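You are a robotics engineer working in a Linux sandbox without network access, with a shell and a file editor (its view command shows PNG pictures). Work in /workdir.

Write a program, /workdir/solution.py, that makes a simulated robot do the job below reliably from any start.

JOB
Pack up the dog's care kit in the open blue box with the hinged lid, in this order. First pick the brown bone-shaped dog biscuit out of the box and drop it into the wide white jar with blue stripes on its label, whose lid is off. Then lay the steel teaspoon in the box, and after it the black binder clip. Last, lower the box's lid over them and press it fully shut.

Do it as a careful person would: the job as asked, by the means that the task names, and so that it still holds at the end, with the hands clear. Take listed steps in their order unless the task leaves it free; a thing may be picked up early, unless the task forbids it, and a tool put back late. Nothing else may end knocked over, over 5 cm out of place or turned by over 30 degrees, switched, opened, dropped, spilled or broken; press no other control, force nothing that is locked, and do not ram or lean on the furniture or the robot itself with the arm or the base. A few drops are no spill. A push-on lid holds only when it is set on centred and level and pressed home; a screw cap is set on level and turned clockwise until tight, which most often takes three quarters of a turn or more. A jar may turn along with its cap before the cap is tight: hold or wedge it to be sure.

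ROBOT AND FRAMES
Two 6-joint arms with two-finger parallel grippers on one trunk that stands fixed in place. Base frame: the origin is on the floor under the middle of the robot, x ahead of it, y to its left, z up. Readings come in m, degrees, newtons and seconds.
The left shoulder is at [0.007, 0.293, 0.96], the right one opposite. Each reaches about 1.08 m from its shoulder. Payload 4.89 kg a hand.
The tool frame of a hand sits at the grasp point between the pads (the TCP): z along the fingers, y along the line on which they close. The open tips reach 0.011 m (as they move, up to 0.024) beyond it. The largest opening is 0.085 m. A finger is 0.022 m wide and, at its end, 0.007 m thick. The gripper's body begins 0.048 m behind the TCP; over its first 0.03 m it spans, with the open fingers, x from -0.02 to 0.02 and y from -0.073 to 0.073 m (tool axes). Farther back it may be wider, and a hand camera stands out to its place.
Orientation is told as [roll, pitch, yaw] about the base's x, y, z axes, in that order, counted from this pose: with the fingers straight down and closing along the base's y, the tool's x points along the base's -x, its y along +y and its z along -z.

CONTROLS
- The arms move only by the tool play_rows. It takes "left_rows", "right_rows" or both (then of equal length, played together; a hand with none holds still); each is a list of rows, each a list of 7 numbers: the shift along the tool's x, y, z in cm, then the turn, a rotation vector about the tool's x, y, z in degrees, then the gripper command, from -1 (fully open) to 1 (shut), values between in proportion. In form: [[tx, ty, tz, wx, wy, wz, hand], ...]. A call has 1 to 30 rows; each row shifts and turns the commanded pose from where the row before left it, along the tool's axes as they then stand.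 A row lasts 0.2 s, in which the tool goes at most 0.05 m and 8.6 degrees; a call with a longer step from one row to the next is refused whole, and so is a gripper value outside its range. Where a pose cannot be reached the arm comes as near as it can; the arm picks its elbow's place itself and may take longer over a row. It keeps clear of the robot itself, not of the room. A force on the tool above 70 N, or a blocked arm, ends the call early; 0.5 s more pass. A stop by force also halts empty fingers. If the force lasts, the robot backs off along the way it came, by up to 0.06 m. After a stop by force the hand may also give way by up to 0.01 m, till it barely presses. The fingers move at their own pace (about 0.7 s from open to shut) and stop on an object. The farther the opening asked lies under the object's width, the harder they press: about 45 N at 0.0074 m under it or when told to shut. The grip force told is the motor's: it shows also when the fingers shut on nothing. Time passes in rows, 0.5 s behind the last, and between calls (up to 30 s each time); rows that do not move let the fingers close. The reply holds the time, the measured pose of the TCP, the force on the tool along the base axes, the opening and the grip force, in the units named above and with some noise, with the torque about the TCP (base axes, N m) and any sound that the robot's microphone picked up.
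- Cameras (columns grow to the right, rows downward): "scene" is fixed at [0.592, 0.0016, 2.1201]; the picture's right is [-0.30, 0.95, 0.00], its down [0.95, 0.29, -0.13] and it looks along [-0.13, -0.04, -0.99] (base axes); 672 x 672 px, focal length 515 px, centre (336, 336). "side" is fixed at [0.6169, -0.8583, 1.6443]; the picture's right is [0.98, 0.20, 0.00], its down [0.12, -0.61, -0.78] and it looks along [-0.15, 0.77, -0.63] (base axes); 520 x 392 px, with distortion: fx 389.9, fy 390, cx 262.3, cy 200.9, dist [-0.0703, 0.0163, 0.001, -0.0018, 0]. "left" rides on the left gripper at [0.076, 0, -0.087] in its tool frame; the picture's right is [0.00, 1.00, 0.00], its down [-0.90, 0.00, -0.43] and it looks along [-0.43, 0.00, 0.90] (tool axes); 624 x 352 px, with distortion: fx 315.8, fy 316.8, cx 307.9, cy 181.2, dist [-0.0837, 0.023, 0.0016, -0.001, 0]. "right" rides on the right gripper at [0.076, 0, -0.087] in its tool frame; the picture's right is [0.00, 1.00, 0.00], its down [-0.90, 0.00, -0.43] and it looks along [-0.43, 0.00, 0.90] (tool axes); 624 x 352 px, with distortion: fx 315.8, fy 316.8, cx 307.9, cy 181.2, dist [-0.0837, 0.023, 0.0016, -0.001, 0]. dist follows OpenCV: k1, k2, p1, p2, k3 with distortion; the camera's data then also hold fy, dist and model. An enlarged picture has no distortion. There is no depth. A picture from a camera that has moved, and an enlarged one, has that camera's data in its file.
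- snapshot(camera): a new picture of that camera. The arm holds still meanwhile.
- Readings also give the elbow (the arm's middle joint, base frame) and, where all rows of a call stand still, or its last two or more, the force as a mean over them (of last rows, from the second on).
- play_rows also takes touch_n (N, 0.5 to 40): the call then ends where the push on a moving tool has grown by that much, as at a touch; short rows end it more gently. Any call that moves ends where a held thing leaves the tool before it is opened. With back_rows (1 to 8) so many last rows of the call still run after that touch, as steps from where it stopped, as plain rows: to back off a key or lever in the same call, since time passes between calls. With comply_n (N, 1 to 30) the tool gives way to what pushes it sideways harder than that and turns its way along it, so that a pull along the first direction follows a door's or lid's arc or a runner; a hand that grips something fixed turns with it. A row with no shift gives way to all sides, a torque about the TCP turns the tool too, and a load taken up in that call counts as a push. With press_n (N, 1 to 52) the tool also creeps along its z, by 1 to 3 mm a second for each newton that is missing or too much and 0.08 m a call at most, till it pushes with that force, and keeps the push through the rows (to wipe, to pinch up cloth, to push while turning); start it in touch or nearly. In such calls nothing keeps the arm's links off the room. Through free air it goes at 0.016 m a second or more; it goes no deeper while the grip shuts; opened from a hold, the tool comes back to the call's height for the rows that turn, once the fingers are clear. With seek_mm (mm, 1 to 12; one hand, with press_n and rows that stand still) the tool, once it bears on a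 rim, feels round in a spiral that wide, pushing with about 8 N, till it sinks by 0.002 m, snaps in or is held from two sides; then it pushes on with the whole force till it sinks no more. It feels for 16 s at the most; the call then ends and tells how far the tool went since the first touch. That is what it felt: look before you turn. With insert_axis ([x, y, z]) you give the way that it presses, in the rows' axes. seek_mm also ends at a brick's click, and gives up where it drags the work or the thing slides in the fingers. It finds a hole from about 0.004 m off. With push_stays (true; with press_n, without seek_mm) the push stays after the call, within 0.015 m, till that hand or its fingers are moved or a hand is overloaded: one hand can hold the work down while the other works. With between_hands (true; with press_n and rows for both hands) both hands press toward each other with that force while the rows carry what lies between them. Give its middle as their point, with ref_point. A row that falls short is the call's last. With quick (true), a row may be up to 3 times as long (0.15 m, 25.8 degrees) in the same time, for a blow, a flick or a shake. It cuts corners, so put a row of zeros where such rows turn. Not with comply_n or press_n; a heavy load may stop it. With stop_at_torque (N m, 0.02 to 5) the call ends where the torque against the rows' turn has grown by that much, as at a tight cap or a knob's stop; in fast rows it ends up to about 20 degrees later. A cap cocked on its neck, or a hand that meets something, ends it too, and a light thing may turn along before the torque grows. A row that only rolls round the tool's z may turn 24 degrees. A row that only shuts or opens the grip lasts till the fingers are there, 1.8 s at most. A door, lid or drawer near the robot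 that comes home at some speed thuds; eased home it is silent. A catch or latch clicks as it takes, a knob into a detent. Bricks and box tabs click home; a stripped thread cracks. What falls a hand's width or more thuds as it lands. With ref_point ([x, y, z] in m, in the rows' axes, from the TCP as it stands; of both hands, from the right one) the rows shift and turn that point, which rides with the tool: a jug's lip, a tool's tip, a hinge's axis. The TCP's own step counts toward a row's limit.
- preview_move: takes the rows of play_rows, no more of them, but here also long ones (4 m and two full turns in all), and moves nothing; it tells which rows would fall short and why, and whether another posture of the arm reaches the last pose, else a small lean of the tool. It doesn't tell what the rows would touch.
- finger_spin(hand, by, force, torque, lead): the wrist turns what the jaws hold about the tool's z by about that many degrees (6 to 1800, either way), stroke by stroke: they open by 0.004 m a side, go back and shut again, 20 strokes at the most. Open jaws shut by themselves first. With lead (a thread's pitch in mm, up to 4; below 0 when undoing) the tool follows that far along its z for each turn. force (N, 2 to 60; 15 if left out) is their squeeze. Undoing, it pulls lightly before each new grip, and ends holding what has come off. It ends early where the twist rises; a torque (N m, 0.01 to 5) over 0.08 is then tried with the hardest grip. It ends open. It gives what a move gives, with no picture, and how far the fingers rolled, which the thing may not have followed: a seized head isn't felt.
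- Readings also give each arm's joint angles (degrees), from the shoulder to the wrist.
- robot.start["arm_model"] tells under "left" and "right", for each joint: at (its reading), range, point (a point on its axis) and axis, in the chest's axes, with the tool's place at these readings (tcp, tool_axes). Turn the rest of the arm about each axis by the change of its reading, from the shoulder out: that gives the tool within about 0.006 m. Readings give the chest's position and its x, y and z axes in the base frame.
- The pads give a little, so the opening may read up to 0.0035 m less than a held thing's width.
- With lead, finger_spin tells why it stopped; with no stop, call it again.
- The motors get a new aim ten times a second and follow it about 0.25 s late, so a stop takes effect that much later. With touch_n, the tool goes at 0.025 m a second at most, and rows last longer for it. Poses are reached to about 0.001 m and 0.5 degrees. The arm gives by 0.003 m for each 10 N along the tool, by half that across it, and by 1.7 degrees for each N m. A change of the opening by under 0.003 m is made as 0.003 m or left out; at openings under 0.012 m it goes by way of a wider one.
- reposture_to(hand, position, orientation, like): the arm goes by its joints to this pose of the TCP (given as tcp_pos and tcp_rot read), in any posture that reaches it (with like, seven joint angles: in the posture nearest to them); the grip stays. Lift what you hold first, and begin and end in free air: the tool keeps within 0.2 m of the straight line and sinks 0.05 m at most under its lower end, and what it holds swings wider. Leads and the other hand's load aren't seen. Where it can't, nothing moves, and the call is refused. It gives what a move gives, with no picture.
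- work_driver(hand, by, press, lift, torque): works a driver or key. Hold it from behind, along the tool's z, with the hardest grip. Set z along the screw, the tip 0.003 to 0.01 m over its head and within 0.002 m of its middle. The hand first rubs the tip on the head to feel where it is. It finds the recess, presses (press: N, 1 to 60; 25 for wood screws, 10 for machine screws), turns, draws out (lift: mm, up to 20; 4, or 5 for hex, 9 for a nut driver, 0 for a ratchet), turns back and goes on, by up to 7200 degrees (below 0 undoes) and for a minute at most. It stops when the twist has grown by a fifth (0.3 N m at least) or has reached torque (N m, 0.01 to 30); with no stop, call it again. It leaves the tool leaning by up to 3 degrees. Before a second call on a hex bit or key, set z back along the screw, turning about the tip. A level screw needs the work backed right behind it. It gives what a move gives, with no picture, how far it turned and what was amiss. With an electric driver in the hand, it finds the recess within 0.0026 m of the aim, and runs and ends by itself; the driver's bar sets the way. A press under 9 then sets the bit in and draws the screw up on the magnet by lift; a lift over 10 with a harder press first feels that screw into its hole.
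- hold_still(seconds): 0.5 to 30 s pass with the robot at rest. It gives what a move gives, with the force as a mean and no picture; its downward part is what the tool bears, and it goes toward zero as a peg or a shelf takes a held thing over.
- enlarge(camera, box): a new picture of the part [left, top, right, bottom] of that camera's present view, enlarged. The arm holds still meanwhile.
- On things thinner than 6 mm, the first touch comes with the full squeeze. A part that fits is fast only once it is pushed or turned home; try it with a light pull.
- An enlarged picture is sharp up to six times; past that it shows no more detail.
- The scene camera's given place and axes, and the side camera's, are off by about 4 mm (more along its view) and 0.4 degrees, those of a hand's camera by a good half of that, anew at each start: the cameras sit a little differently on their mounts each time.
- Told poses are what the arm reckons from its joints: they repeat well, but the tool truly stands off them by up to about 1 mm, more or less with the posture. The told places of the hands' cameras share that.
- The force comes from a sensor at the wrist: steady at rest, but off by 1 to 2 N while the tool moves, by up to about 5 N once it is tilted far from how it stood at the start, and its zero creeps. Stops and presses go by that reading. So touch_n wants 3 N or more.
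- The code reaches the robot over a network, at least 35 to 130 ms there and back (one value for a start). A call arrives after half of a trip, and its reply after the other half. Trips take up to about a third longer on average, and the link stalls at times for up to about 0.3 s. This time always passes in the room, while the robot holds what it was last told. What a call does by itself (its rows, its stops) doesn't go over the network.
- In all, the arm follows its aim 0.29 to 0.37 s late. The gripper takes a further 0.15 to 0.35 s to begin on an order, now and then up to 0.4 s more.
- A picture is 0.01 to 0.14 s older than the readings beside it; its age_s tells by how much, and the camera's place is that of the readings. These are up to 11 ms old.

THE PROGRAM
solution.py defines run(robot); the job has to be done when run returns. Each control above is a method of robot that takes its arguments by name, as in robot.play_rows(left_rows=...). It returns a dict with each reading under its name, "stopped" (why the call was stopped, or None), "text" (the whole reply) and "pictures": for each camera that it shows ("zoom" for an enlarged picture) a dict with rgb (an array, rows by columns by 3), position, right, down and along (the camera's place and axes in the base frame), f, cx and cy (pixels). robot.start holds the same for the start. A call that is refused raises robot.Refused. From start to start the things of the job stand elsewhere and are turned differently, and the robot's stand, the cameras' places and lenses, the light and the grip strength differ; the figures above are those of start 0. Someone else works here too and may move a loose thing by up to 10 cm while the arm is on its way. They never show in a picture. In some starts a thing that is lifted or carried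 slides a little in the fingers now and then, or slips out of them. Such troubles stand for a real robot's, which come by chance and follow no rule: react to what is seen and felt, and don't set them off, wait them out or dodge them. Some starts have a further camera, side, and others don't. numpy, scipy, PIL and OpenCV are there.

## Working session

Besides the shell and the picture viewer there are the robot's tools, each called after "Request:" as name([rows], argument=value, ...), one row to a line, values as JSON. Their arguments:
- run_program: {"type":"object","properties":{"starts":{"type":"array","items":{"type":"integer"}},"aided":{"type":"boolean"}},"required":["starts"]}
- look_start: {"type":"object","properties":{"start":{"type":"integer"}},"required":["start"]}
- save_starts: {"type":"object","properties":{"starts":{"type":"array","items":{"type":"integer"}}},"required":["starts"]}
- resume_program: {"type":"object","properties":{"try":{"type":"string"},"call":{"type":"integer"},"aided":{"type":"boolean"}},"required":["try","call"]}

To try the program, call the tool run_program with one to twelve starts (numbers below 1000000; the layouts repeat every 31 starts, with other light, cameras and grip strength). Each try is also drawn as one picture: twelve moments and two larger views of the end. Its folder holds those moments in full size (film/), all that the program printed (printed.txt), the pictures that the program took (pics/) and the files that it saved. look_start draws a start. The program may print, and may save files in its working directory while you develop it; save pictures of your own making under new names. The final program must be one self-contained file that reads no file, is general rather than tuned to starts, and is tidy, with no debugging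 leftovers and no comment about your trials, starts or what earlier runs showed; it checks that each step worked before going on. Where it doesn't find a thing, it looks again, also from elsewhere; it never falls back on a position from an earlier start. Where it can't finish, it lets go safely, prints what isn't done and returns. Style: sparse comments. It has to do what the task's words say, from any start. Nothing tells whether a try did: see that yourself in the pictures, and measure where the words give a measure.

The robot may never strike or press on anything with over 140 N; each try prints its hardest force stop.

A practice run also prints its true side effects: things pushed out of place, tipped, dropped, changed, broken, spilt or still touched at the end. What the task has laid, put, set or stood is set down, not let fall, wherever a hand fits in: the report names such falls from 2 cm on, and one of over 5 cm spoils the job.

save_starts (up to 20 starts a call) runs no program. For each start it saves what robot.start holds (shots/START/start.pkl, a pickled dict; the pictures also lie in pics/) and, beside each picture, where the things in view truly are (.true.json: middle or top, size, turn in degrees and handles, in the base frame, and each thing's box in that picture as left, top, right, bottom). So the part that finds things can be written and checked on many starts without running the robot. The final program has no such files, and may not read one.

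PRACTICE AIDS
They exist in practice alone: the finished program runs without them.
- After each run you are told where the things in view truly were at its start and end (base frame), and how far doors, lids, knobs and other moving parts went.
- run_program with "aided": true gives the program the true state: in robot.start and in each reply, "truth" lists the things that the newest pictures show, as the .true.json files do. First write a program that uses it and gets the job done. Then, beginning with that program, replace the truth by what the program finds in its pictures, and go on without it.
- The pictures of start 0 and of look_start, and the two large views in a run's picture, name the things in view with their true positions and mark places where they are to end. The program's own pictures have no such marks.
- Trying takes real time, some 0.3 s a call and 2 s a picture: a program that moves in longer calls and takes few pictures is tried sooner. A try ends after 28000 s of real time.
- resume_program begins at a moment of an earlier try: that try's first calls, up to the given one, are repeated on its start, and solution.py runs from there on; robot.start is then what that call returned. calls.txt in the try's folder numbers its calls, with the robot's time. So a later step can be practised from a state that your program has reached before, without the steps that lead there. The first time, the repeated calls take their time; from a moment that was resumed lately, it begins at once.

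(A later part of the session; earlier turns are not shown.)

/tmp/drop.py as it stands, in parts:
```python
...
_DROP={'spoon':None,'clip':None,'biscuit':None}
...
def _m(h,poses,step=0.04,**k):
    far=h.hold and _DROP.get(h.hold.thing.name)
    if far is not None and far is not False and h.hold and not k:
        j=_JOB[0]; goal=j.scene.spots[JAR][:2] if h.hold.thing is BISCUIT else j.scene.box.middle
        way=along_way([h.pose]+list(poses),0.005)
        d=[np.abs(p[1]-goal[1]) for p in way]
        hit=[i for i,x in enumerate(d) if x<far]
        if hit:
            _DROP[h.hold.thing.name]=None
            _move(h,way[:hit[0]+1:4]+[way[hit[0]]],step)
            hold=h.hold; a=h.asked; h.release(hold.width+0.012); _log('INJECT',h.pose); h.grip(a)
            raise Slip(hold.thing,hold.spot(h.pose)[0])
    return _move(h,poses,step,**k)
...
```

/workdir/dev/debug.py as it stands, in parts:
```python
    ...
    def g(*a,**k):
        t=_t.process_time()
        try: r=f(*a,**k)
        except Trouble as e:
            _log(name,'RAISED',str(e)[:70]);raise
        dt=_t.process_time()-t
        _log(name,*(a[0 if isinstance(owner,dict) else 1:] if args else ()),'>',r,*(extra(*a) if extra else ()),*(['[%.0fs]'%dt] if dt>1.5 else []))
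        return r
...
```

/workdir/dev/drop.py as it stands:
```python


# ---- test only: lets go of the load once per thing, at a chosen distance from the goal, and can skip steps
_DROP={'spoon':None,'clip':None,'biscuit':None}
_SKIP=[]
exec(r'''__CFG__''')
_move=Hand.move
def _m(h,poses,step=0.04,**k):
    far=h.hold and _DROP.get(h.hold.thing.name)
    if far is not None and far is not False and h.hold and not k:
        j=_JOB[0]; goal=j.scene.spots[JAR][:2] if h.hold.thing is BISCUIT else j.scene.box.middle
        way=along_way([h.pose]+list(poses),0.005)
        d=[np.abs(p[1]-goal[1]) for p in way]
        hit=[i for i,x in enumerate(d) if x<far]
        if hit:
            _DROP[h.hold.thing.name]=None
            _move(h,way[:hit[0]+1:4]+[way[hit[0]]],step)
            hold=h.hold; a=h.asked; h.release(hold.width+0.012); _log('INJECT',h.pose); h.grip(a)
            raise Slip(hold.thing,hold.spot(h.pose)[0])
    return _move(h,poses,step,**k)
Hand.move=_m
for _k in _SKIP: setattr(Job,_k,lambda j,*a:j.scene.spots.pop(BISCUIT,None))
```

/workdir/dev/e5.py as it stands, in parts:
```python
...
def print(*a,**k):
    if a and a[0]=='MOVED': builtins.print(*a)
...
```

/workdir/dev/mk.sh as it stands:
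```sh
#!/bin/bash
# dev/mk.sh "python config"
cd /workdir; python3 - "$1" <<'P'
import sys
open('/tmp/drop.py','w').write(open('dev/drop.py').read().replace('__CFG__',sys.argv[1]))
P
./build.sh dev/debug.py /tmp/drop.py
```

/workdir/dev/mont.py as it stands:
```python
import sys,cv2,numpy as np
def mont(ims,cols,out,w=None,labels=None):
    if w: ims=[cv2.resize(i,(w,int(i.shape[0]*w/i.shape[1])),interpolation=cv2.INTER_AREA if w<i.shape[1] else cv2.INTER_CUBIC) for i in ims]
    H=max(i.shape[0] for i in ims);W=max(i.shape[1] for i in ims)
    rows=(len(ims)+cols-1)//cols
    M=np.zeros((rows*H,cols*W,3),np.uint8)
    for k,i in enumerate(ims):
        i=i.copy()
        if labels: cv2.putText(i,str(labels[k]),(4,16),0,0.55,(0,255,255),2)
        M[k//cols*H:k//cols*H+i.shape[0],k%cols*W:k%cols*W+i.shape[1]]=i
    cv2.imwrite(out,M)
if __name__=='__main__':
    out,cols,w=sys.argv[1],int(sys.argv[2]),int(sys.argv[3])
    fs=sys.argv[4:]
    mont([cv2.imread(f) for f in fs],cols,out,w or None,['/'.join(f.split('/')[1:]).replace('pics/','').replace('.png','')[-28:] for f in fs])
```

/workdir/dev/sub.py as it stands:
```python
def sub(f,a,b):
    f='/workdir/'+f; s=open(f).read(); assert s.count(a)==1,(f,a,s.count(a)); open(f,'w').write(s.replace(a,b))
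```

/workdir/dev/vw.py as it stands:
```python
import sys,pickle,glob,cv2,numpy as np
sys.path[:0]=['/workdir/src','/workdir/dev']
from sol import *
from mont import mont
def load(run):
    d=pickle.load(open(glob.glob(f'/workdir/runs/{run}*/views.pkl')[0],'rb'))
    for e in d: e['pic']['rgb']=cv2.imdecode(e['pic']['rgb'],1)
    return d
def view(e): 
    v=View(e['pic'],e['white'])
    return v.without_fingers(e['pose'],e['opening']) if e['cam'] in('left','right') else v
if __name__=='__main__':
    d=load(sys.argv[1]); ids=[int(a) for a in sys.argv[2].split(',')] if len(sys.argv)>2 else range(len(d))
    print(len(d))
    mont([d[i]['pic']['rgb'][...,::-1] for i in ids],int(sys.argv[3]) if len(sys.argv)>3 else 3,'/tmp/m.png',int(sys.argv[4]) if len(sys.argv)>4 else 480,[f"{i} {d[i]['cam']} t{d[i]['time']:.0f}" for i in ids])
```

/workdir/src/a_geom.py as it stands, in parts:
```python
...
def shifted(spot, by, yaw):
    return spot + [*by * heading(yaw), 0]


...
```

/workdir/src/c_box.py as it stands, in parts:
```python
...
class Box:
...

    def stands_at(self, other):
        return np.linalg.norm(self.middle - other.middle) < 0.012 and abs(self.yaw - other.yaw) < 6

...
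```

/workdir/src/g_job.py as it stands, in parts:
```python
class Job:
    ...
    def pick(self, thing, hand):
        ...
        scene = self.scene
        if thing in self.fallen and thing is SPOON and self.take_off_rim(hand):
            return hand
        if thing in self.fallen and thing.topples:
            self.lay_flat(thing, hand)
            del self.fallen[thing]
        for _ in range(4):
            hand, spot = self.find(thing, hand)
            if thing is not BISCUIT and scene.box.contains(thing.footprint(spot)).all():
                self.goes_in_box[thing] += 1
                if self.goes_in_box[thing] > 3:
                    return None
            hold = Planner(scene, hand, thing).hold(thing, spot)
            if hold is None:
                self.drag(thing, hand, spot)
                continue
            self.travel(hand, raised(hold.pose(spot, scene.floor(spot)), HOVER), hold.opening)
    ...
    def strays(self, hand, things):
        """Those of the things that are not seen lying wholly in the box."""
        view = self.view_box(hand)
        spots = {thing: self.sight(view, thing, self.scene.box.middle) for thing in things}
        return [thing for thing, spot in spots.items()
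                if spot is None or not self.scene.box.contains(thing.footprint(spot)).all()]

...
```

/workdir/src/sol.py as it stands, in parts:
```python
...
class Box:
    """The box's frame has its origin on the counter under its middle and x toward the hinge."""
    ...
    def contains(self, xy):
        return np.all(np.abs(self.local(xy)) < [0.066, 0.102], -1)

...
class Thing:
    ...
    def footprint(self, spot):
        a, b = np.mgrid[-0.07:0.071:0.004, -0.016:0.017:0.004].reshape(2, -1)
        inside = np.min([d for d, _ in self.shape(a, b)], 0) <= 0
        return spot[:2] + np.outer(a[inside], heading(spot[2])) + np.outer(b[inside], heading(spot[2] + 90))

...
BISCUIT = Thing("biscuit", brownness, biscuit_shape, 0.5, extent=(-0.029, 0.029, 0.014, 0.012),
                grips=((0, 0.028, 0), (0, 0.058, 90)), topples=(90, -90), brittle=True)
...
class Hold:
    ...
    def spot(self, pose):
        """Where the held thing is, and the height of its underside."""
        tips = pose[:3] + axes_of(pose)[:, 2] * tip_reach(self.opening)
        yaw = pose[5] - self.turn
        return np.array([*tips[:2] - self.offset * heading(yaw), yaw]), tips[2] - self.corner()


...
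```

Request:
run_program(starts=[45,67,68,72,73,76,84,85,88,89], aided=true)

```text
start 45: the program ran to its end; ended at 234 s after 127 calls; force stops 0; side effects: none; picture: runs/031_start45/film.png
truly, at the start (base frame, m): dog biscuit middle [0.62, -0.04, 0.925], turned 0.0 degrees; chew jar middle [0.594, -0.468, 0.966], turned -81.0 degrees; teaspoon middle [0.53, 0.252, 0.922], turned 169.0 degrees; lunch box top [0.62, -0.04, 0.919], turned -90.0 degrees; bag clip middle [0.552, 0.403, 0.923], turned 50.0 degrees; lunch box lid middle [0.732, -0.04, 1.025], turned to 105.0 degrees (shut 0.0, open 105.0)
truly, at the end (base frame, m): dog biscuit middle [0.591, -0.47, 0.925], turned 29.0 degrees; chew jar middle [0.594, -0.468, 0.966], turned -81.0 degrees; teaspoon middle [0.6, -0.042, 0.926], turned 90.0 degrees; lunch box top [0.621, -0.04, 0.919], turned -90.0 degrees; bag clip middle [0.637, -0.044, 0.927], turned 0.0 degrees; lunch box lid middle [0.618, -0.04, 0.982], turned to -0.0 degrees (shut 0.0, open 105.0)
truly, parts that move: lunch box lid turns from 0 (shut) to 105 (open) degrees: 105 at the start, -0 to 105 on the way, -0 at the end; pill drawer slides from 0 (shut) to 410 (open) mm: 0 at the start, 0 to 0 on the way, 0 at the end; turntable tray turns from 0 (shut) to 360 (open) degrees: 0 at the start, 0 to 0 on the way, 0 at the end
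Done: the biscuit is in the jar, the spoon and the clip are in the box, and its lid is shut.

start 67: the program ran to its end; ended at 260 s after 143 calls; force stops 0; side effects: none; picture: runs/031_start67/film.png
truly, at the start (base frame, m): dog biscuit middle [0.57, 0.01, 0.925], turned 0.0 degrees; chew jar middle [0.623, -0.319, 0.966], turned -115.0 degrees; teaspoon middle [0.652, 0.191, 0.922], turned -38.0 degrees; lunch box top [0.57, 0.01, 0.919], turned -90.0 degrees; bag clip middle [0.599, 0.324, 0.923], turned 56.0 degrees; lunch box lid middle [0.682, 0.01, 1.025], turned to 105.0 degrees (shut 0.0, open 105.0); lunch box middle [0.57, 0.01, 0.936], turned -90.0 degrees
truly, at the end (base frame, m): dog biscuit middle [0.62, -0.321, 0.925], turned -1.0 degrees; chew jar middle [0.623, -0.319, 0.966], turned -115.0 degrees; teaspoon middle [0.558, 0.014, 0.926], turned -66.0 degrees; lunch box top [0.571, 0.01, 0.919], turned -90.0 degrees; bag clip middle [0.592, 0.047, 0.927], turned 179.0 degrees; lunch box lid middle [0.568, 0.01, 0.982], turned to -0.0 degrees (shut 0.0, open 105.0); supplement bottle middle [0.74, 0.35, 0.957], turned -20.0 degrees
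truly, parts that move: lunch box lid turns from 0 (shut) to 105 (open) degrees: 105 at the start, -0 to 105 on the way, -0 at the end; pill drawer slides from 0 (shut) to 410 (open) mm: 0 at the start, 0 to 0 on the way, 0 at the end; turntable tray turns from 0 (shut) to 360 (open) degrees: 0 at the start, 0 to 0 on the way, 0 at the end
Trouble: the spoon slipped out of the fingers.
Done: the biscuit is in the jar, the spoon and the clip are in the box, and its lid is shut.

start 68: the program ran to its end; ended at 234 s after 126 calls; force stops 0; side effects: none; picture: runs/031_start68/film.png
truly, at the start (base frame, m): dog biscuit middle [0.62, -0.04, 0.925], turned 0.0 degrees; chew jar middle [0.717, -0.256, 0.966], turned -96.0 degrees; teaspoon middle [0.525, 0.218, 0.922], turned -16.0 degrees; lunch box top [0.62, -0.04, 0.919], turned -90.0 degrees; bag clip middle [0.788, 0.167, 0.923], turned -42.0 degrees; lunch box lid middle [0.732, -0.04, 1.025], turned to 105.0 degrees (shut 0.0, open 105.0); lunch box middle [0.62, -0.04, 0.936], turned -90.0 degrees
truly, at the end (base frame, m): dog biscuit middle [0.72, -0.257, 0.925], turned 0.0 degrees; chew jar middle [0.717, -0.256, 0.966], turned -96.0 degrees; teaspoon middle [0.608, -0.036, 0.926], turned -89.0 degrees; lunch box top [0.622, -0.04, 0.919], turned -90.0 degrees; bag clip middle [0.65, -0.019, 0.927], turned -91.0 degrees; lunch box lid middle [0.619, -0.04, 0.982], turned to -0.0 degrees (shut 0.0, open 105.0)
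truly, parts that move: lunch box lid turns from 0 (shut) to 105 (open) degrees: 105 at the start, -0 to 105 on the way, -0 at the end; pill drawer slides from 0 (shut) to 410 (open) mm: 0 at the start, 0 to 0 on the way, 0 at the end
Done: the biscuit is in the jar, the spoon and the clip are in the box, and its lid is shut.

start 72: the program ran to its end; ended at 247 s after 128 calls; force stops 0; side effects: none; picture: runs/031_start72/film.png
truly, at the start (base frame, m): dog biscuit middle [0.57, -0.04, 0.925], turned 0.0 degrees; chew jar middle [0.567, -0.453, 0.966], turned -77.0 degrees; teaspoon middle [0.628, 0.16, 0.922], turned -22.0 degrees; lunch box top [0.57, -0.04, 0.919], turned -90.0 degrees; bag clip middle [0.571, 0.453, 0.923], turned -113.0 degrees; lunch box lid middle [0.682, -0.04, 1.025], turned to 105.0 degrees (shut 0.0, open 105.0); lunch box middle [0.57, -0.04, 0.936], turned -90.0 degrees; supplement bottle middle [0.74, 0.3, 0.957], turned -20.0 degrees
truly, at the end (base frame, m): dog biscuit middle [0.57, -0.45, 0.925], turned 3.0 degrees; chew jar middle [0.567, -0.453, 0.966], turned -77.0 degrees; teaspoon middle [0.547, -0.034, 0.926], turned -92.0 degrees; lunch box top [0.571, -0.04, 0.919], turned -90.0 degrees; bag clip middle [0.589, -0.021, 0.927], turned -89.0 degrees; lunch box lid middle [0.568, -0.04, 0.982], turned to -0.0 degrees (shut 0.0, open 105.0); lid middle [0.7, 0.56, 1.014], turned 60.0 degrees; treat pouch middle [0.585, 0.63, 1.005], turned -40.0 degrees; supplement bottle middle [0.725, 0.44, 0.965], turned -10.0 degrees
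truly, parts that move: lunch box lid turns from 0 (shut) to 105 (open) degrees: 105 at the start, -0 to 105 on the way, -0 at the end; pill drawer slides from 0 (shut) to 410 (open) mm: 0 at the start, 0 to 0 on the way, 0 at the end; turntable tray turns from 0 (shut) to 360 (open) degrees: 0 at the start, 0 to 0 on the way, 0 at the end; battery drawer slides from 0 (shut) to 410 (open) mm: 0 at the start, 0 to 0 on the way, 0 at the end
Done: the biscuit is in the jar, the spoon and the clip are in the box, and its lid is shut.

start 73: the program ran to its end; ended at 287 s after 150 calls; force stops 0; side effects: none; picture: runs/031_start73/film.png
truly, at the start (base frame, m): dog biscuit middle [0.62, 0.01, 0.925], turned 0.0 degrees; chew jar middle [0.601, -0.219, 0.966], turned -116.0 degrees; teaspoon middle [0.507, 0.052, 0.922], turned -78.0 degrees; lunch box top [0.62, 0.01, 0.919], turned -90.0 degrees; bag clip middle [0.553, 0.286, 0.923], turned -47.0 degrees; lunch box lid middle [0.732, 0.01, 1.025], turned to 105.0 degrees (shut 0.0, open 105.0); lunch box middle [0.62, 0.01, 0.936], turned -90.0 degrees
truly, at the end (base frame, m): dog biscuit middle [0.602, -0.22, 0.925], turned -2.0 degrees; chew jar middle [0.601, -0.219, 0.966], turned -116.0 degrees; teaspoon middle [0.6, 0.008, 0.926], turned -90.0 degrees; lunch box top [0.621, 0.01, 0.919], turned -90.0 degrees; bag clip middle [0.64, 0.025, 0.927], turned -90.0 degrees; lunch box lid middle [0.618, 0.01, 0.982], turned to -0.0 degrees (shut 0.0, open 105.0)
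truly, parts that move: lunch box lid turns from 0 (shut) to 105 (open) degrees: 105 at the start, -0 to 105 on the way, -0 at the end; pill drawer slides from 0 (shut) to 410 (open) mm: 0 at the start, 0 to 0 on the way, 0 at the end
Trouble: the spoon slipped out of the fingers.
Done: the biscuit is in the jar, the spoon and the clip are in the box, and its lid is shut.

start 76: the program ran to its end; ended at 254 s after 137 calls; force stops 0; side effects: none; picture: runs/031_start76/film.png
truly, at the start (base frame, m): dog biscuit middle [0.62, -0.04, 0.925], turned 0.0 degrees; chew jar middle [0.594, -0.468, 0.966], turned -81.0 degrees; teaspoon middle [0.53, 0.252, 0.922], turned 169.0 degrees; lunch box top [0.62, -0.04, 0.919], turned -90.0 degrees; bag clip middle [0.552, 0.403, 0.923], turned 50.0 degrees; lunch box lid middle [0.732, -0.04, 1.025], turned to 105.0 degrees (shut 0.0, open 105.0); lunch box middle [0.62, -0.04, 0.936], turned -90.0 degrees
truly, at the end (base frame, m): dog biscuit middle [0.593, -0.468, 0.925], turned 1.0 degrees; chew jar middle [0.594, -0.468, 0.966], turned -81.0 degrees; teaspoon middle [0.603, -0.039, 0.926], turned 92.0 degrees; lunch box top [0.621, -0.04, 0.919], turned -90.0 degrees; bag clip middle [0.64, -0.038, 0.927], turned 0.0 degrees; lunch box lid middle [0.618, -0.04, 0.982], turned to -0.0 degrees (shut 0.0, open 105.0)
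truly, parts that move: lunch box lid turns from 0 (shut) to 105 (open) degrees: 105 at the start, -0 to 105 on the way, -0 at the end; pill drawer slides from 0 (shut) to 410 (open) mm: 0 at the start, 0 to 0 on the way, 0 at the end; turntable tray turns from 0 (shut) to 360 (open) degrees: 0 at the start, 0 to 0 on the way, 0 at the end
Done: the biscuit is in the jar, the spoon and the clip are in the box, and its lid is shut.

start 84: the program ran to its end; ended at 243 s after 127 calls; force stops 0; side effects: none; picture: runs/031_start84/film.png
truly, at the start (base frame, m): dog biscuit middle [0.62, -0.04, 0.925], turned 0.0 degrees; chew jar middle [0.733, -0.235, 0.966], turned -62.0 degrees; teaspoon middle [0.5, 0.051, 0.922], turned -80.0 degrees; lunch box top [0.62, -0.04, 0.919], turned -90.0 degrees; bag clip middle [0.648, 0.395, 0.923], turned 121.0 degrees; lunch box lid middle [0.732, -0.04, 1.025], turned to 105.0 degrees (shut 0.0, open 105.0); lunch box middle [0.62, -0.04, 0.936], turned -90.0 degrees
truly, at the end (base frame, m): dog biscuit middle [0.732, -0.239, 0.925], turned -28.0 degrees; chew jar middle [0.733, -0.235, 0.966], turned -62.0 degrees; teaspoon middle [0.603, -0.045, 0.926], turned -91.0 degrees; lunch box top [0.62, -0.04, 0.919], turned -90.0 degrees; bag clip middle [0.64, -0.049, 0.927], turned 180.0 degrees; lunch box lid middle [0.618, -0.04, 0.982], turned to -0.0 degrees (shut 0.0, open 105.0)
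truly, parts that move: lunch box lid turns from 0 (shut) to 105 (open) degrees: 105 at the start, -0 to 105 on the way, -0 at the end; pill drawer slides from 0 (shut) to 410 (open) mm: 0 at the start, 0 to 0 on the way, 0 at the end; turntable tray turns from 0 (shut) to 360 (open) degrees: 0 at the start, 0 to 0 on the way, 0 at the end
Done: the biscuit is in the jar, the spoon and the clip are in the box, and its lid is shut.

start 85: the program ran to its end; ended at 414 s after 230 calls; force stops 0; side effects: none; picture: runs/031_start85/film.png
truly, at the start (base frame, m): dog biscuit middle [0.57, 0.01, 0.925], turned 0.0 degrees; chew jar middle [0.709, -0.202, 0.966], turned -76.0 degrees; teaspoon middle [0.625, 0.201, 0.922], turned -118.0 degrees; lunch box top [0.57, 0.01, 0.919], turned -90.0 degrees; bag clip middle [0.491, 0.229, 0.923], turned 171.0 degrees; lunch box lid middle [0.682, 0.01, 1.025], turned to 105.0 degrees (shut 0.0, open 105.0); lunch box middle [0.57, 0.01, 0.936], turned -90.0 degrees
truly, at the end (base frame, m): dog biscuit middle [0.706, -0.205, 0.925], turned 7.0 degrees; chew jar middle [0.709, -0.202, 0.966], turned -76.0 degrees; teaspoon middle [0.556, 0.011, 0.926], turned -92.0 degrees; lunch box top [0.571, 0.01, 0.919], turned -90.0 degrees; bag clip middle [0.587, 0.009, 0.927], turned 89.0 degrees; lunch box lid middle [0.568, 0.01, 0.982], turned to -0.0 degrees (shut 0.0, open 105.0); supplement bottle middle [0.74, 0.35, 0.957], turned -20.0 degrees
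truly, parts that move: lunch box lid turns from 0 (shut) to 105 (open) degrees: 105 at the start, -0 to 105 on the way, -0 at the end; pill drawer slides from 0 (shut) to 410 (open) mm: 0 at the start, 0 to 0 on the way, 0 at the end; turntable tray turns from 0 (shut) to 360 (open) degrees: 0 at the start, 0 to 0 on the way, 0 at the end
Trying again: the clip is not seen in the box
Trying again: the clip is not seen in the box
Trying again: the clip is not seen in the box
Trouble: the clip is not seen in the box.
Done: the biscuit is in the jar, the spoon and the clip are in the box, and its lid is shut.

start 88: the program ran to its end; ended at 272 s after 143 calls; force stops 0; side effects: none; picture: runs/031_start88/film.png
truly, at the start (base frame, m): dog biscuit middle [0.57, -0.09, 0.925], turned 0.0 degrees; chew jar middle [0.506, -0.42, 0.966], turned -61.0 degrees; teaspoon middle [0.468, -0.065, 0.922], turned -85.0 degrees; lunch box top [0.57, -0.09, 0.919], turned -90.0 degrees; bag clip middle [0.491, 0.446, 0.923], turned -177.0 degrees; lunch box lid middle [0.682, -0.09, 1.025], turned to 105.0 degrees (shut 0.0, open 105.0); lunch box middle [0.57, -0.09, 0.936], turned -90.0 degrees; powder tub middle [0.8, -0.46, 0.973], turned -30.0 degrees; flea tabs box middle [0.861, -0.194, 0.986], turned -7.0 degrees
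truly, at the end (base frame, m): dog biscuit middle [0.509, -0.421, 0.925], turned 0.0 degrees; chew jar middle [0.506, -0.42, 0.966], turned -61.0 degrees; teaspoon middle [0.559, -0.091, 0.926], turned -110.0 degrees; lunch box top [0.57, -0.09, 0.919], turned -90.0 degrees; bag clip middle [0.597, -0.111, 0.927], turned 180.0 degrees; lunch box lid middle [0.568, -0.09, 0.982], turned to -0.0 degrees (shut 0.0, open 105.0); treat pouch middle [0.585, 0.58, 1.005], turned -40.0 degrees; lid middle [0.7, 0.51, 1.014], turned 60.0 degrees; supplement bottle middle [0.725, 0.39, 0.965], turned -10.0 degrees; pill vial middle [0.7, 0.51, 0.966], turned 60.0 degrees
truly, parts that move: lunch box lid turns from 0 (shut) to 105 (open) degrees: 105 at the start, -0 to 105 on the way, -0 at the end; pill drawer slides from 0 (shut) to 410 (open) mm: 0 at the start, 0 to 0 on the way, 0 at the end; battery drawer slides from 0 (shut) to 410 (open) mm: 0 at the start, 0 to 0 on the way, 0 at the end
Done: the biscuit is in the jar, the spoon and the clip are in the box, and its lid is shut.

start 89: the program ran to its end; ended at 227 s after 124 calls; force stops 0; side effects: none; picture: runs/031_start89/film.png
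truly, at the start (base frame, m): dog biscuit middle [0.57, 0.01, 0.925], turned 0.0 degrees; chew jar middle [0.578, -0.336, 0.966], turned -106.0 degrees; teaspoon middle [0.654, 0.219, 0.922], turned 57.0 degrees; lunch box top [0.57, 0.01, 0.919], turned -90.0 degrees; bag clip middle [0.452, 0.138, 0.923], turned -152.0 degrees; lunch box lid middle [0.682, 0.01, 1.025], turned to 105.0 degrees (shut 0.0, open 105.0); lunch box middle [0.57, 0.01, 0.936], turned -90.0 degrees
truly, at the end (base frame, m): dog biscuit middle [0.578, -0.335, 0.925], turned 30.0 degrees; chew jar middle [0.578, -0.336, 0.966], turned -106.0 degrees; teaspoon middle [0.55, 0.005, 0.926], turned 90.0 degrees; lunch box top [0.571, 0.01, 0.919], turned -90.0 degrees; bag clip middle [0.596, -0.011, 0.927], turned -90.0 degrees; lunch box lid middle [0.568, 0.01, 0.982], turned to -0.0 degrees (shut 0.0, open 105.0)
truly, parts that move: lunch box lid turns from 0 (shut) to 105 (open) degrees: 105 at the start, -0 to 105 on the way, -0 at the end; pill drawer slides from 0 (shut) to 410 (open) mm: 0 at the start, 0 to 0 on the way, 0 at the end; turntable tray turns from 0 (shut) to 360 (open) degrees: 0 at the start, 0 to 0 on the way, 0 at the end
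Done: the biscuit is in the jar, the spoon and the clip are in the box, and its lid is shut.
```

```bash
cd /workdir && grep -E 'LOOK.*C\(|spot_in v[0-9]+ (clip|spoon)|strays|hold >|berth' runs/031_start85/log.txt | cut -c1-130 | sed -n '14,60p'
```

```text
105 strays L (spoon) > () [2s]
110 spot_in v18 clip [.6275 0] (.2100,.7000) () > (.7512,[.4945 .2460 -105]) [4s]
110 spot_in v19 clip [.6275 0] (.2100,.7000) () > (.8833,[.4915 .2440 -96]) [3s]
110 spot_in v19 clip [.4945 .2460 -105] .0160 > (.8838,[.4915 .2440 -96])
110 spot_in v18 clip [.4915 .2440 -96] .0160 > (.7512,[.4945 .2460 -105])
120 spot_in v20 clip [.4945 .2460 -105] .1200 > (.7429,[.4945 .2450 -106])
120 hold > Hold(off 0.000 t180 op 0.049 p0 r0) pen 0.00
125 spot_in v21 clip [.4945 .2450 -106] .0200 > (.8490,[.4935 .2460 -99])
134 spot_in v22 clip [.4935 .2460 -99] .0120 > (.7106,[.4925 .2470 -98])
138 berth > [.5887 .0436 269] pen 0.31
143 LOOK 23 left C(0.589 0.026 0.987 179.0 0)
143 berth > [.6068 .0083 179] pen 0.27
161 LOOK 25 left C(0.590 0.008 0.927 89.0 0) X(0.570 0.010 0.936 -90.0 0)
161 spot_in v25 spoon [.5697 .0095] .1200 > (.7966,[.5557 .0115 -90]) [2s]
161 spot_in v25 clip [.5697 .0095] .1200 > (.7491,[.6037 .0085 1.5000])
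161 strays L (spoon,clip) > (clip) [3s]
165 spot_in v27 clip [.6037 .0085 1.5000] .1200 > (.7601,[.6057 .0085 -182])
183 spot_in v28 clip [.6057 .0085 -182] .1200 > (.7593,[.6057 .0085 -182])
183 spot_in v29 clip [.6057 .0085 -182] .1200 > (.7564,[.6057 .0085 -182]) [2s]
183 hold > Hold(off 0.000 t180 op 0.049 p-8 r0) pen 0.00
190 spot_in v30 clip [.6057 .0085 -182] .0200 > (.6388,[.6097 .0075 -182])
198 spot_in v31 clip [.6097 .0075 -182] .0120 > (.4876,[.6037 .0085 -180])
203 berth > [.6082 .0089 179] pen 0.14
205 LOOK 32 left C(0.588 0.009 0.986 89.0 0)
205 berth > [.6081 .0091 179] pen 0.13
220 LOOK 34 left C(0.588 0.010 0.927 89.0 0)
220 spot_in v34 spoon [.5694 .0092] .1200 > (.7856,[.5554 .0112 -90]) [3s]
220 spot_in v34 clip [.5694 .0092] .1200 > (.7450,[.6024 .0092 6]) [2s]
220 strays L (spoon,clip) > (clip) [5s]
226 spot_in v36 clip [.6024 .0092 6] .1200 > (.7750,[.6034 .0102 -180])
243 spot_in v37 clip [.6034 .0102 -180] .1200 > (.7758,[.6034 .0102 -180])
243 spot_in v38 clip [.6034 .0102 -180] .1200 > (.7743,[.6034 .0102 -180])
243 hold > Hold(off 0.000 t180 op 0.049 p-8 r0) pen 0.00
249 spot_in v39 clip [.6034 .0102 -180] .0200 > (.6871,[.6074 .0092 -182])
257 spot_in v40 clip [.6074 .0092 -182] .0120 > (.5105,[.6024 .0102 -180])
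262 berth > [.6079 .0089 180] pen 0.14
265 LOOK 41 left C(0.588 0.009 0.986 90.0 0)
265 LOOK 42 right C(0.588 0.009 0.987 90.0 0)
265 berth > [.6081 .0090 179] pen 0.12
280 LOOK 43 left C(0.589 0.009 0.927 90.0 0)
280 spot_in v43 spoon [.5699 .0093] .1200 > (.7847,[.5559 .0113 -90]) [2s]
280 spot_in v43 clip [.5699 .0093] .1200 > (.7258,[.6039 .0073 45])
280 strays L (spoon,clip) > (clip) [4s]
284 spot_in v45 clip [.6039 .0073 45] .1200 > (.7754,[.6039 .0093 -182])
302 spot_in v46 clip [.6039 .0093 -182] .1200 > (.7675,[.6049 .0093 -182]) [2s]
302 spot_in v47 clip [.6049 .0093 -182] .1200 > (.7660,[.6049 .0093 -182])
302 hold > Hold(off 0.000 t180 op 0.049 p-8 r0) pen 0.00
```

```bash
cd /workdir && python3 - <<'P'
import sys
sys.path[:0]=['src','dev']
from vw import *
ims=[];lab=[]
for run,i in(('031_start85',25),('031_start85',27),('031_start85',43),('031_start88',None),('031_start67',None),('031_start72',None)):
    d=load(run)
    if i is None:
        i=[k for k,e in enumerate(d) if e['cam']=='left' and e['spots'] and 'clip' in e['spots'] and not e['held'] and Box(*e['box']).contains(e['spots']['clip'])][0]
    ims.append(d[i]['pic']['rgb'][20:260,110:510,::-1]);lab.append(f'{run} {i}')
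mont(ims,3,'/tmp/m.png',520,lab)
P
```

```text
(no output)
```

View /tmp/m.png

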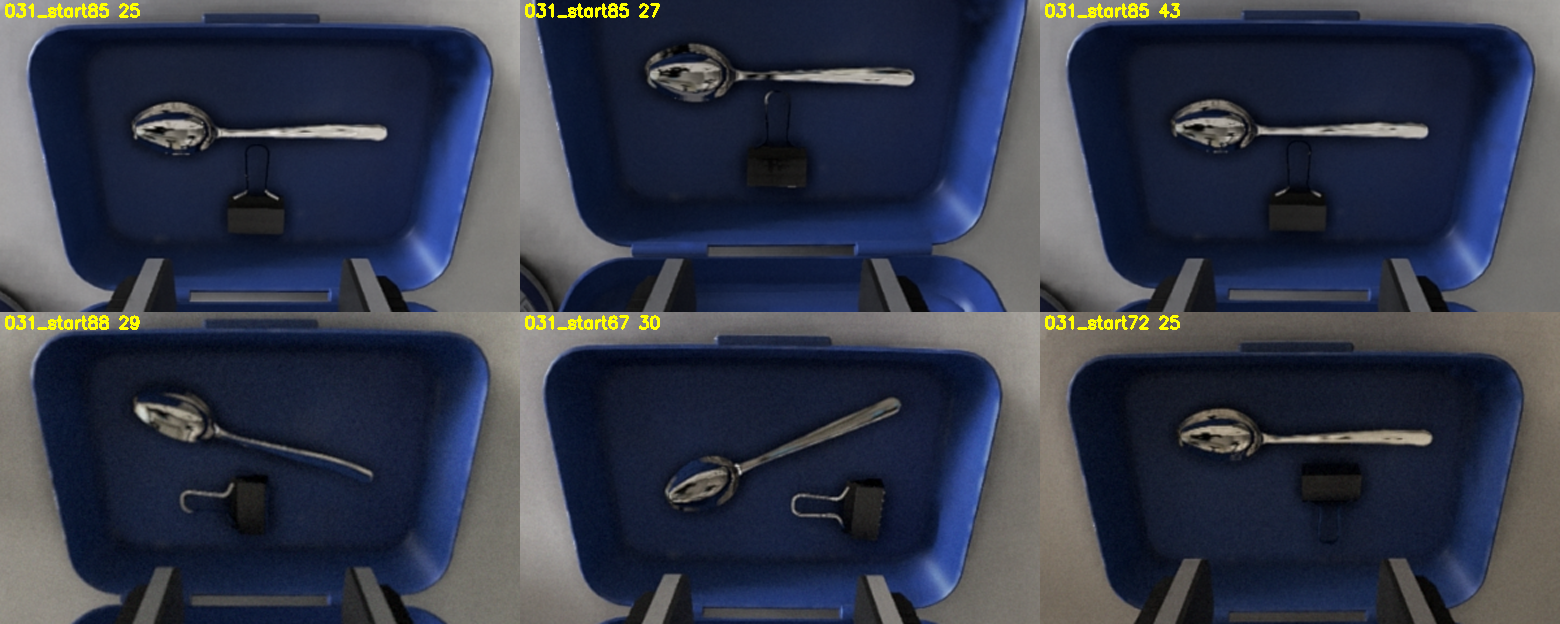

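```bash
cd /workdir && python3 - <<'P'
import sys; sys.path.insert(0,'dev')
from sub import sub
sub('src/c_box.py','''    def stands_at(self, other):''','''    def holds(self, thing, spot):
        """Whether both ends of the thing's body lie in the box."""
        return all(self.contains(shifted(spot, end * thing.extent[0], spot[2])) for end in (1, -1))

    def stands_at(self, other):''')
sub('src/g_job.py','thing is not BISCUIT and scene.box.contains(thing.footprint(spot)).all():','thing is not BISCUIT and scene.box.holds(thing, spot):')
sub('src/g_job.py','''        return [thing for thing, spot in spots.items()
                if spot is None or not self.scene.box.contains(thing.footprint(spot)).all()]''','''        return [thing for thing, spot in spots.items() if spot is None or not self.scene.box.holds(thing, spot)]''')
sub('dev/drop.py','d=[np.abs(p[1]-goal[1]) for p in way]','d=[np.linalg.norm(p[:2]-goal) for p in way]')
P
cat > dev/inject.sh <<'E'
#!/bin/bash
dev/mk.sh "
import random as _r
_i2=Job.__init__
def _i3(j,r):
    _i2(j,r); g=_r.Random(int(1e4*r.start['left_tcp_pos'][0]+1e5*r.start['left_tcp_pos'][1]+1e6*r.start['right_tcp_pos'][1])+$1)
    _DROP.update(spoon=round(g.uniform(0.05,0.17),3),clip=round(g.uniform(0.07,0.16),3),biscuit=round(g.uniform(0.03,0.3),3)); print(list(_DROP.values()))
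Job.__init__=_i3
_SKIP=['shut_lid']"
E
chmod +x dev/inject.sh; dev/inject.sh 1
```

```text
(no output)
```

Request:
run_program(starts=[69,70,74,75,77,57], aided=true)

```text
start 69: the program ran to its end; ended at 305 s after 183 calls; force stops 0; side effects: bag clip tipped; picture: runs/032_start69/film.png
truly, at the start (base frame, m): dog biscuit middle [0.62, -0.04, 0.925], turned 0.0 degrees; chew jar middle [0.601, -0.291, 0.966], turned -73.0 degrees; teaspoon middle [0.687, 0.154, 0.922], turned -31.0 degrees; lunch box top [0.62, -0.04, 0.919], turned -90.0 degrees; bag clip middle [0.573, 0.453, 0.923], turned -52.0 degrees; lunch box lid middle [0.732, -0.04, 1.025], turned to 105.0 degrees (shut 0.0, open 105.0); lunch box middle [0.62, -0.04, 0.936], turned -90.0 degrees
truly, at the end (base frame, m): dog biscuit middle [0.6, -0.296, 0.925], turned -2.0 degrees; chew jar middle [0.601, -0.291, 0.966], turned -73.0 degrees; teaspoon middle [0.611, -0.041, 0.926], turned -60.0 degrees; lunch box top [0.62, -0.04, 0.919], turned -90.0 degrees; bag clip middle [0.637, 0.0, 0.921], turned -91.0 degrees; lunch box lid middle [0.732, -0.04, 1.025], turned to 105.0 degrees (shut 0.0, open 105.0)
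truly, parts that move: lunch box lid turns from 0 (shut) to 105 (open) degrees: 105 at the start, 105 to 105 on the way, 105 at the end; pill drawer slides from 0 (shut) to 410 (open) mm: 0 at the start, 0 to 0 on the way, 0 at the end; battery drawer slides from 0 (shut) to 410 (open) mm: 0 at the start, 0 to 0 on the way, 0 at the end; turntable tray turns from 0 (shut) to 360 (open) degrees: 0 at the start, 0 to 0 on the way, 0 at the end
[0.123, 0.119, 0.219]
Trouble: the fingers did not come down round the biscuit.
Trouble: the biscuit slipped out of the fingers.
Trouble: the spoon slipped out of the fingers.
Trouble: the clip slipped out of the fingers.
Trouble: stopped in row 1 (left hand): the held thing left the tool; the commanded pose is now the measured one.
Done: the biscuit is in the jar, the spoon and the clip are in the box, and its lid is shut.

start 70: the program ran to its end; ended at 292 s after 168 calls; force stops 0; side effects: bag clip was dropped, not set down; teaspoon was let fall 2 cm into its place; bag clip was let fall 6 cm into its place; picture: runs/032_start70/film.png
truly, at the start (base frame, m): dog biscuit middle [0.62, -0.04, 0.925], turned 0.0 degrees; chew jar middle [0.586, -0.398, 0.966], turned -101.0 degrees; teaspoon middle [0.595, 0.169, 0.922], turned 89.0 degrees; lunch box top [0.62, -0.04, 0.919], turned -90.0 degrees; bag clip middle [0.491, 0.348, 0.923], turned 140.0 degrees; lunch box lid middle [0.732, -0.04, 1.025], turned to 105.0 degrees (shut 0.0, open 105.0); lunch box middle [0.62, -0.04, 0.936], turned -90.0 degrees
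truly, at the end (base frame, m): dog biscuit middle [0.574, -0.4, 0.925], turned 82.0 degrees; chew jar middle [0.586, -0.398, 0.966], turned -101.0 degrees; teaspoon middle [0.604, -0.047, 0.926], turned 92.0 degrees; lunch box top [0.62, -0.04, 0.919], turned -90.0 degrees; bag clip middle [0.584, 0.026, 0.931], turned 113.0 degrees; lunch box lid middle [0.732, -0.04, 1.025], turned to 105.0 degrees (shut 0.0, open 105.0)
truly, parts that move: lunch box lid turns from 0 (shut) to 105 (open) degrees: 105 at the start, 105 to 105 on the way, 105 at the end; pill drawer slides from 0 (shut) to 410 (open) mm: 0 at the start, 0 to 0 on the way, 0 at the end
[0.157, 0.07, 0.251]
Trouble: the fingers did not come down round the biscuit.
Trouble: the biscuit slipped out of the fingers.
Trouble: the spoon slipped out of the fingers.
Trouble: the clip slipped out of the fingers.
Trouble: there is no room for the hand at the clip.
Trouble: there is no room for the hand at the clip.
Trouble: there is no room for the hand at the clip.
Done: the biscuit is in the jar, the spoon and the clip are in the box, and its lid is shut.

start 74: the program ran to its end; ended at 302 s after 174 calls; force stops 0; side effects: bag clip tipped; picture: runs/032_start74/film.png
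truly, at the start (base frame, m): dog biscuit middle [0.62, -0.04, 0.925], turned 0.0 degrees; chew jar middle [0.681, -0.437, 0.966], turned -98.0 degrees; teaspoon middle [0.669, 0.176, 0.922], turned -25.0 degrees; lunch box top [0.62, -0.04, 0.919], turned -90.0 degrees; bag clip middle [0.505, 0.139, 0.923], turned 166.0 degrees; lunch box lid middle [0.732, -0.04, 1.025], turned to 105.0 degrees (shut 0.0, open 105.0)
truly, at the end (base frame, m): dog biscuit middle [0.678, -0.44, 0.925], turned -95.0 degrees; chew jar middle [0.681, -0.437, 0.966], turned -98.0 degrees; teaspoon middle [0.603, -0.042, 0.927], turned -90.0 degrees; lunch box top [0.62, -0.04, 0.919], turned -90.0 degrees; bag clip middle [0.639, -0.038, 0.921], turned 5.0 degrees; lunch box lid middle [0.732, -0.04, 1.025], turned to 105.0 degrees (shut 0.0, open 105.0)
truly, parts that move: lunch box lid turns from 0 (shut) to 105 (open) degrees: 105 at the start, 105 to 105 on the way, 105 at the end; pill drawer slides from 0 (shut) to 410 (open) mm: 0 at the start, 0 to 0 on the way, 0 at the end
[0.157, 0.132, 0.289]
Trouble: the biscuit slipped out of the fingers.
Trouble: the spoon slipped out of the fingers.
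Trouble: the clip slipped out of the fingers.
Done: the biscuit is in the jar, the spoon and the clip are in the box, and its lid is shut.

start 75: the program ran to its end; ended at 275 s after 156 calls; force stops 0; side effects: teaspoon was let fall 4 cm into its place; picture: runs/032_start75/film.png
truly, at the start (base frame, m): dog biscuit middle [0.62, -0.04, 0.925], turned 0.0 degrees; chew jar middle [0.617, -0.462, 0.966], turned -44.0 degrees; teaspoon middle [0.541, 0.195, 0.922], turned -17.0 degrees; lunch box top [0.62, -0.04, 0.919], turned -90.0 degrees; bag clip middle [0.56, 0.333, 0.923], turned 121.0 degrees; lunch box lid middle [0.732, -0.04, 1.025], turned to 105.0 degrees (shut 0.0, open 105.0); lunch box middle [0.62, -0.04, 0.936], turned -90.0 degrees
truly, at the end (base frame, m): dog biscuit middle [0.607, -0.467, 0.925], turned 84.0 degrees; chew jar middle [0.617, -0.462, 0.966], turned -44.0 degrees; teaspoon middle [0.575, 0.058, 0.955], turned -58.0 degrees; lunch box top [0.62, -0.04, 0.919], turned -90.0 degrees; bag clip middle [0.56, 0.333, 0.923], turned 121.0 degrees; lunch box lid middle [0.732, -0.04, 1.025], turned to 105.0 degrees (shut 0.0, open 105.0)
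truly, parts that move: lunch box lid turns from 0 (shut) to 105 (open) degrees: 105 at the start, 105 to 105 on the way, 105 at the end; pill drawer slides from 0 (shut) to 410 (open) mm: 0 at the start, 0 to 0 on the way, 0 at the end
[0.127, 0.114, 0.07]
Trouble: the biscuit slipped out of the fingers.
Trouble: the spoon slipped out of the fingers.
Trouble: the fingers closed beside the spoon.
Trouble: the fingers closed beside the spoon.
Trouble: the fingers closed beside the spoon.
Trouble: the fingers closed beside the spoon.
Trouble: the fingers closed beside the spoon.
Trouble: the fingers closed beside the spoon.
Trouble: the fingers closed beside the spoon.
Not done: lay the spoon in the box, lay the clip in the box, shut the lid.

start 77: the program ran to its end; ended at 301 s after 179 calls; force stops 0; side effects: bag clip tipped; bag clip was dropped, not set down; bag clip was let fall 6 cm into its place; picture: runs/032_start77/film.png
truly, at the start (base frame, m): dog biscuit middle [0.62, 0.01, 0.925], turned 0.0 degrees; chew jar middle [0.618, -0.394, 0.966], turned -117.0 degrees; teaspoon middle [0.583, 0.23, 0.922], turned 17.0 degrees; lunch box top [0.62, 0.01, 0.919], turned -90.0 degrees; bag clip middle [0.549, 0.306, 0.923], turned 109.0 degrees; lunch box lid middle [0.732, 0.01, 1.025], turned to 105.0 degrees (shut 0.0, open 105.0); lunch box middle [0.62, 0.01, 0.936], turned -90.0 degrees
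truly, at the end (base frame, m): dog biscuit middle [0.615, -0.396, 0.925], turned -3.0 degrees; chew jar middle [0.618, -0.394, 0.966], turned -118.0 degrees; teaspoon middle [0.574, 0.01, 0.926], turned -85.0 degrees; lunch box top [0.601, 0.009, 0.919], turned -87.0 degrees; bag clip middle [0.636, 0.058, 0.921], turned 24.0 degrees; lunch box lid middle [0.713, 0.016, 1.025], turned to 105.0 degrees (shut 0.0, open 105.0)
truly, parts that move: lunch box lid turns from 0 (shut) to 105 (open) degrees: 105 at the start, 105 to 105 on the way, 105 at the end; pill drawer slides from 0 (shut) to 410 (open) mm: 0 at the start, 0 to 0 on the way, 0 at the end
[0.15, 0.092, 0.225]
Trouble: the biscuit slipped out of the fingers.
Trouble: the spoon slipped out of the fingers.
Trouble: the clip slipped out of the fingers.
Trouble: the fingers did not come down round the clip.
Trouble: the fingers did not come down round the clip.
Done: the biscuit is in the jar, the spoon and the clip are in the box, and its lid is shut.

start 57: the program ran to its end; ended at 343 s after 190 calls; force stops 0; side effects: bag clip tipped; picture: runs/032_start57/film.png
truly, at the start (base frame, m): dog biscuit middle [0.57, -0.09, 0.925], turned 0.0 degrees; chew jar middle [0.506, -0.42, 0.966], turned -61.0 degrees; teaspoon middle [0.468, -0.065, 0.922], turned -85.0 degrees; lunch box top [0.57, -0.09, 0.919], turned -90.0 degrees; bag clip middle [0.491, 0.446, 0.923], turned -177.0 degrees; lunch box lid middle [0.682, -0.09, 1.025], turned to 105.0 degrees (shut 0.0, open 105.0); lunch box middle [0.57, -0.09, 0.936], turned -90.0 degrees; flea tabs box middle [0.861, -0.194, 0.986], turned -7.0 degrees; powder tub middle [0.8, -0.46, 0.973], turned -30.0 degrees
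truly, at the end (base frame, m): dog biscuit middle [0.504, -0.419, 0.925], turned -1.0 degrees; chew jar middle [0.506, -0.42, 0.966], turned -61.0 degrees; teaspoon middle [0.556, -0.087, 0.926], turned -88.0 degrees; lunch box top [0.57, -0.09, 0.919], turned -90.0 degrees; bag clip middle [0.594, -0.068, 0.921], turned 90.0 degrees; lunch box lid middle [0.682, -0.09, 1.025], turned to 105.0 degrees (shut 0.0, open 105.0); treat pouch middle [0.585, 0.58, 1.005], turned -40.0 degrees; lid middle [0.7, 0.51, 1.014], turned 60.0 degrees; supplement bottle middle [0.725, 0.39, 0.965], turned -10.0 degrees; pill vial middle [0.7, 0.51, 0.966], turned 60.0 degrees
truly, parts that move: lunch box lid turns from 0 (shut) to 105 (open) degrees: 105 at the start, 105 to 105 on the way, 105 at the end; pill drawer slides from 0 (shut) to 410 (open) mm: 0 at the start, 0 to 0 on the way, 0 at the end; battery drawer slides from 0 (shut) to 410 (open) mm: 0 at the start, 0 to 0 on the way, 0 at the end
[0.131, 0.116, 0.176]
Trouble: the biscuit slipped out of the fingers.
Trouble: the fingers closed beside the spoon.
Trouble: the spoon slipped out of the fingers.
Trouble: the clip slipped out of the fingers.
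Done: the biscuit is in the jar, the spoon and the clip are in the box, and its lid is shut.
```

```bash
cd /workdir && f(){ grep -vE 'route|vantage|move > False|fit_box|grip .0520' runs/$1/log.txt | cut -c1-135; }; f 032_start75 | grep -A24 "spoon slipped" | cut -c1-120; echo; f 032_start77 | grep -A48 "clip slipped"; echo; f 032_start69 | grep -B6 "did not come" ; f 032_start70 | grep -B6 "did not come"
```

```text
139 lay_in_box RAISED the spoon slipped out of the fingers
144 LOOK 22 left S(0.575 0.058 0.955 -58.0 32)
144 LOOK 23 right
144 locate_leaning > (.6394,[.5549 .1092 108],-.0680)
144 hold > Hold(off -0.068 t180 op 0.025 p0 r0) pen 0.00
146 grip .0250 > None L [.6197 -.0414 1.0592 -0 0 0] op .0248 .1000 Fz .4000
155 grip 0 > None L [.5761 .0440 .9850 0 -0 -72] op 0 18 Fz -.1000
157 grip .0250 > None L [.5761 .0439 .9850 0 -0 -72] op .0248 0 Fz 0
157 take_off_rim RAISED the fingers closed beside the spoon
157 pick RAISED the fingers closed beside the spoon
162 LOOK 24 left
162 LOOK 25 right
162 locate_leaning > (.6390,[.5541 .1100 105],-.0680)
162 hold > Hold(off -0.068 t180 op 0.025 p0 r0) pen 0.00
165 grip .0250 > None L [.6162 -.0431 1.0600 0 -0 0] op .0248 0 Fz -.2000
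174 grip 0 > None L [.5725 .0433 .9854 0 0 -75] op 0 18 Fz .6000
177 grip .0250 > None L [.5725 .0433 .9854 0 0 -75] op .0248 .2000 Fz .5000
177 take_off_rim RAISED the fingers closed beside the spoon
177 pick RAISED the fingers closed beside the spoon
181 LOOK 26 left
181 LOOK 27 right
181 locate_leaning > (.6484,[.5550 .1095 108],-.0680)
181 hold > Hold(off -0.068 t180 op 0.025 p0 r0) pen 0.00
184 grip .0250 > None L [.6162 -.0435 1.0592 0 -0 0] op .0248 0 Fz 0
193 grip 0 > None L [.5759 .0443 .9852 0 0 -72] op 0 18 Fz .6000

217 lay_in_box RAISED the clip slipped out of the fingers
221 LOOK 33 left C(0.659 0.057 0.921 22.0 166) X(0.620 0.010 0.936 -90.0 0)
221 spot_in v33 clip [.6176 .1010 -109] .1200 > (.6394,[.6554 .0717 -64]) [2s]
225 grip 0 > None L [.6172 .1009 1.0590 0 0 -0] op 0 22 Fz -.5000
236 LOOK 34 left
236 spot_in v34 clip [.6554 .0717 -64] .1200 > (.6055,[.6554 .0707 -58])
236 LOOK 35 left
236 spot_in v35 clip [.6554 .0707 -58] .1200 > (.6248,[.6564 .0697 -62])
236 hold > None pen -1.00
236 drag > ([.6527 .0677 .9616 5 -9 28],[.6277 .0677 .9616 5 -9 28]) pen 0.00 [2s]
243 grip 0 > None L [.6556 .0717 1.0595 -0 -0 -0] op 0 20 Fz -.1000
245 LOOK 36 left
245 spot_in v36 clip [.6564 .0697 -62] .0200 > (.6379,[.6534 .0697 -60])
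257 move > True L [.6528 .0676 .9575 5 -9 28] op 0 20 Fz 1
266 LOOK 37 left S(0.574 0.010 0.926 -85.0 18) C(0.636 0.058 0.921 24.0 166) X(0.601 0.009 0.936 -87.0 0)
266 spot_in v37 clip [.6564 .0697 -62] .1200 > (.6353,[.6324 .0687 -66]) [2s]
266 hold > Hold(off 0.015 t90 op 0.070 p-16 r7) pen 0.01
272 grip .0700 > None L [.6347 .0520 .9878 13 -12 24] op .0707 0 Fz .2000
272 LOOK 38 left
272 spot_in v38 clip [.6324 .0687 -66] .0200 > (.5730,[.6284 .0707 -58])
274 move > True L [.6334 .0543 .9748 14 -10 32] op .0707 .1000 Fz 1.5000
275 LOOK 39 left X(0.601 0.009 0.937 -87.0 0)
275 spot_in v39 clip [.6284 .0707 -58] .0120 > (.5557,[.6274 .0717 -62])
275 pick RAISED the fingers did not come down round the clip
278 LOOK 40 left
278 spot_in v40 clip [.6324 .0687 -66] .1200 > (.6161,[.6324 .0707 -56]) [2s]
278 hold > Hold(off 0.000 t0 op 0.043 p8 r7) pen 0.18
281 grip .0430 > None L [.6321 .0679 1.0591 -0 -0 -0] op .0428 0 Fz .1000
284 LOOK 41 left
284 spot_in v41 clip [.6324 .0707 -56] .0200 > (.6482,[.6314 .0707 -64])
287 move > True L [.6309 .0665 .9703 10 -3 -65] op .0428 0 Fz 1.9
288 LOOK 42 left X(0.601 0.009 0.936 -87.0 0)
288 spot_in v42 clip [.6314 .0707 -64] .0120 > (.7094,[.6314 .0707 -66])
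288 pick RAISED the fingers did not come down round the clip
292 LOOK 43 left
292 spot_in v43 clip [.6324 .0707 -56] .1200 > (.6118,[.6334 .0707 -54])
292 pick clip L > None Box(0.6184 0.0097 0.9149 0.3 103.2) [2s]
294 LOOK 44 left
294 LOOK 45 right
294 spot_in v44 spoon [.5994 .0089] .1200 > (.7638,[.5764 .0099 -86]) [2s]
294 spot_in v44 clip [.5994 .0089] .1200 > (.6184,[.6304 .0699 -58])
294 strays L (spoon,clip) > () [3s]

16 grip .0450 > None R [.6245 -.0412 1.0548 -0 -0 -0] op .0452 0 Fz .4000
17 LOOK 5 right B(0.640 -0.009 0.925 -1.0 0) X(0.620 -0.040 0.937 -90.0 0)
17 spot_in v5 biscuit [.6217 -.0424 -182] .0200 > (.7167,[.6267 -.0374 -182])
22 move > True R [.6271 -.0373 .9519 0 0 -2] op .0452 .1000 Fz 1.4000
22 LOOK 6 right B(0.650 0.005 0.925 -1.0 0)
22 spot_in v6 biscuit [.6267 -.0374 -182] .0120 > (0,None)
22 pick RAISED the fingers did not come down round the biscuit
15 grip .0450 > None R [.6193 -.0406 1.0559 0 0 0] op .0452 .2000 Fz -.5000
16 LOOK 5 right B(0.626 -0.023 0.925 0.0 0) X(0.620 -0.040 0.937 -90.0 0)
16 spot_in v5 biscuit [.6218 -.0418 -182] .0200 > (.6883,[.6228 -.0348 -180])
22 move > True R [.6232 -.0340 .9417 -0 0 0] op .0452 .5000 Fz .1000
23 LOOK 6 right B(0.640 0.016 0.925 -3.0 0)
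23 spot_in v6 biscuit [.6228 -.0348 -180] .0120 > (0,None)
23 pick RAISED the fingers did not come down round the biscuit
```

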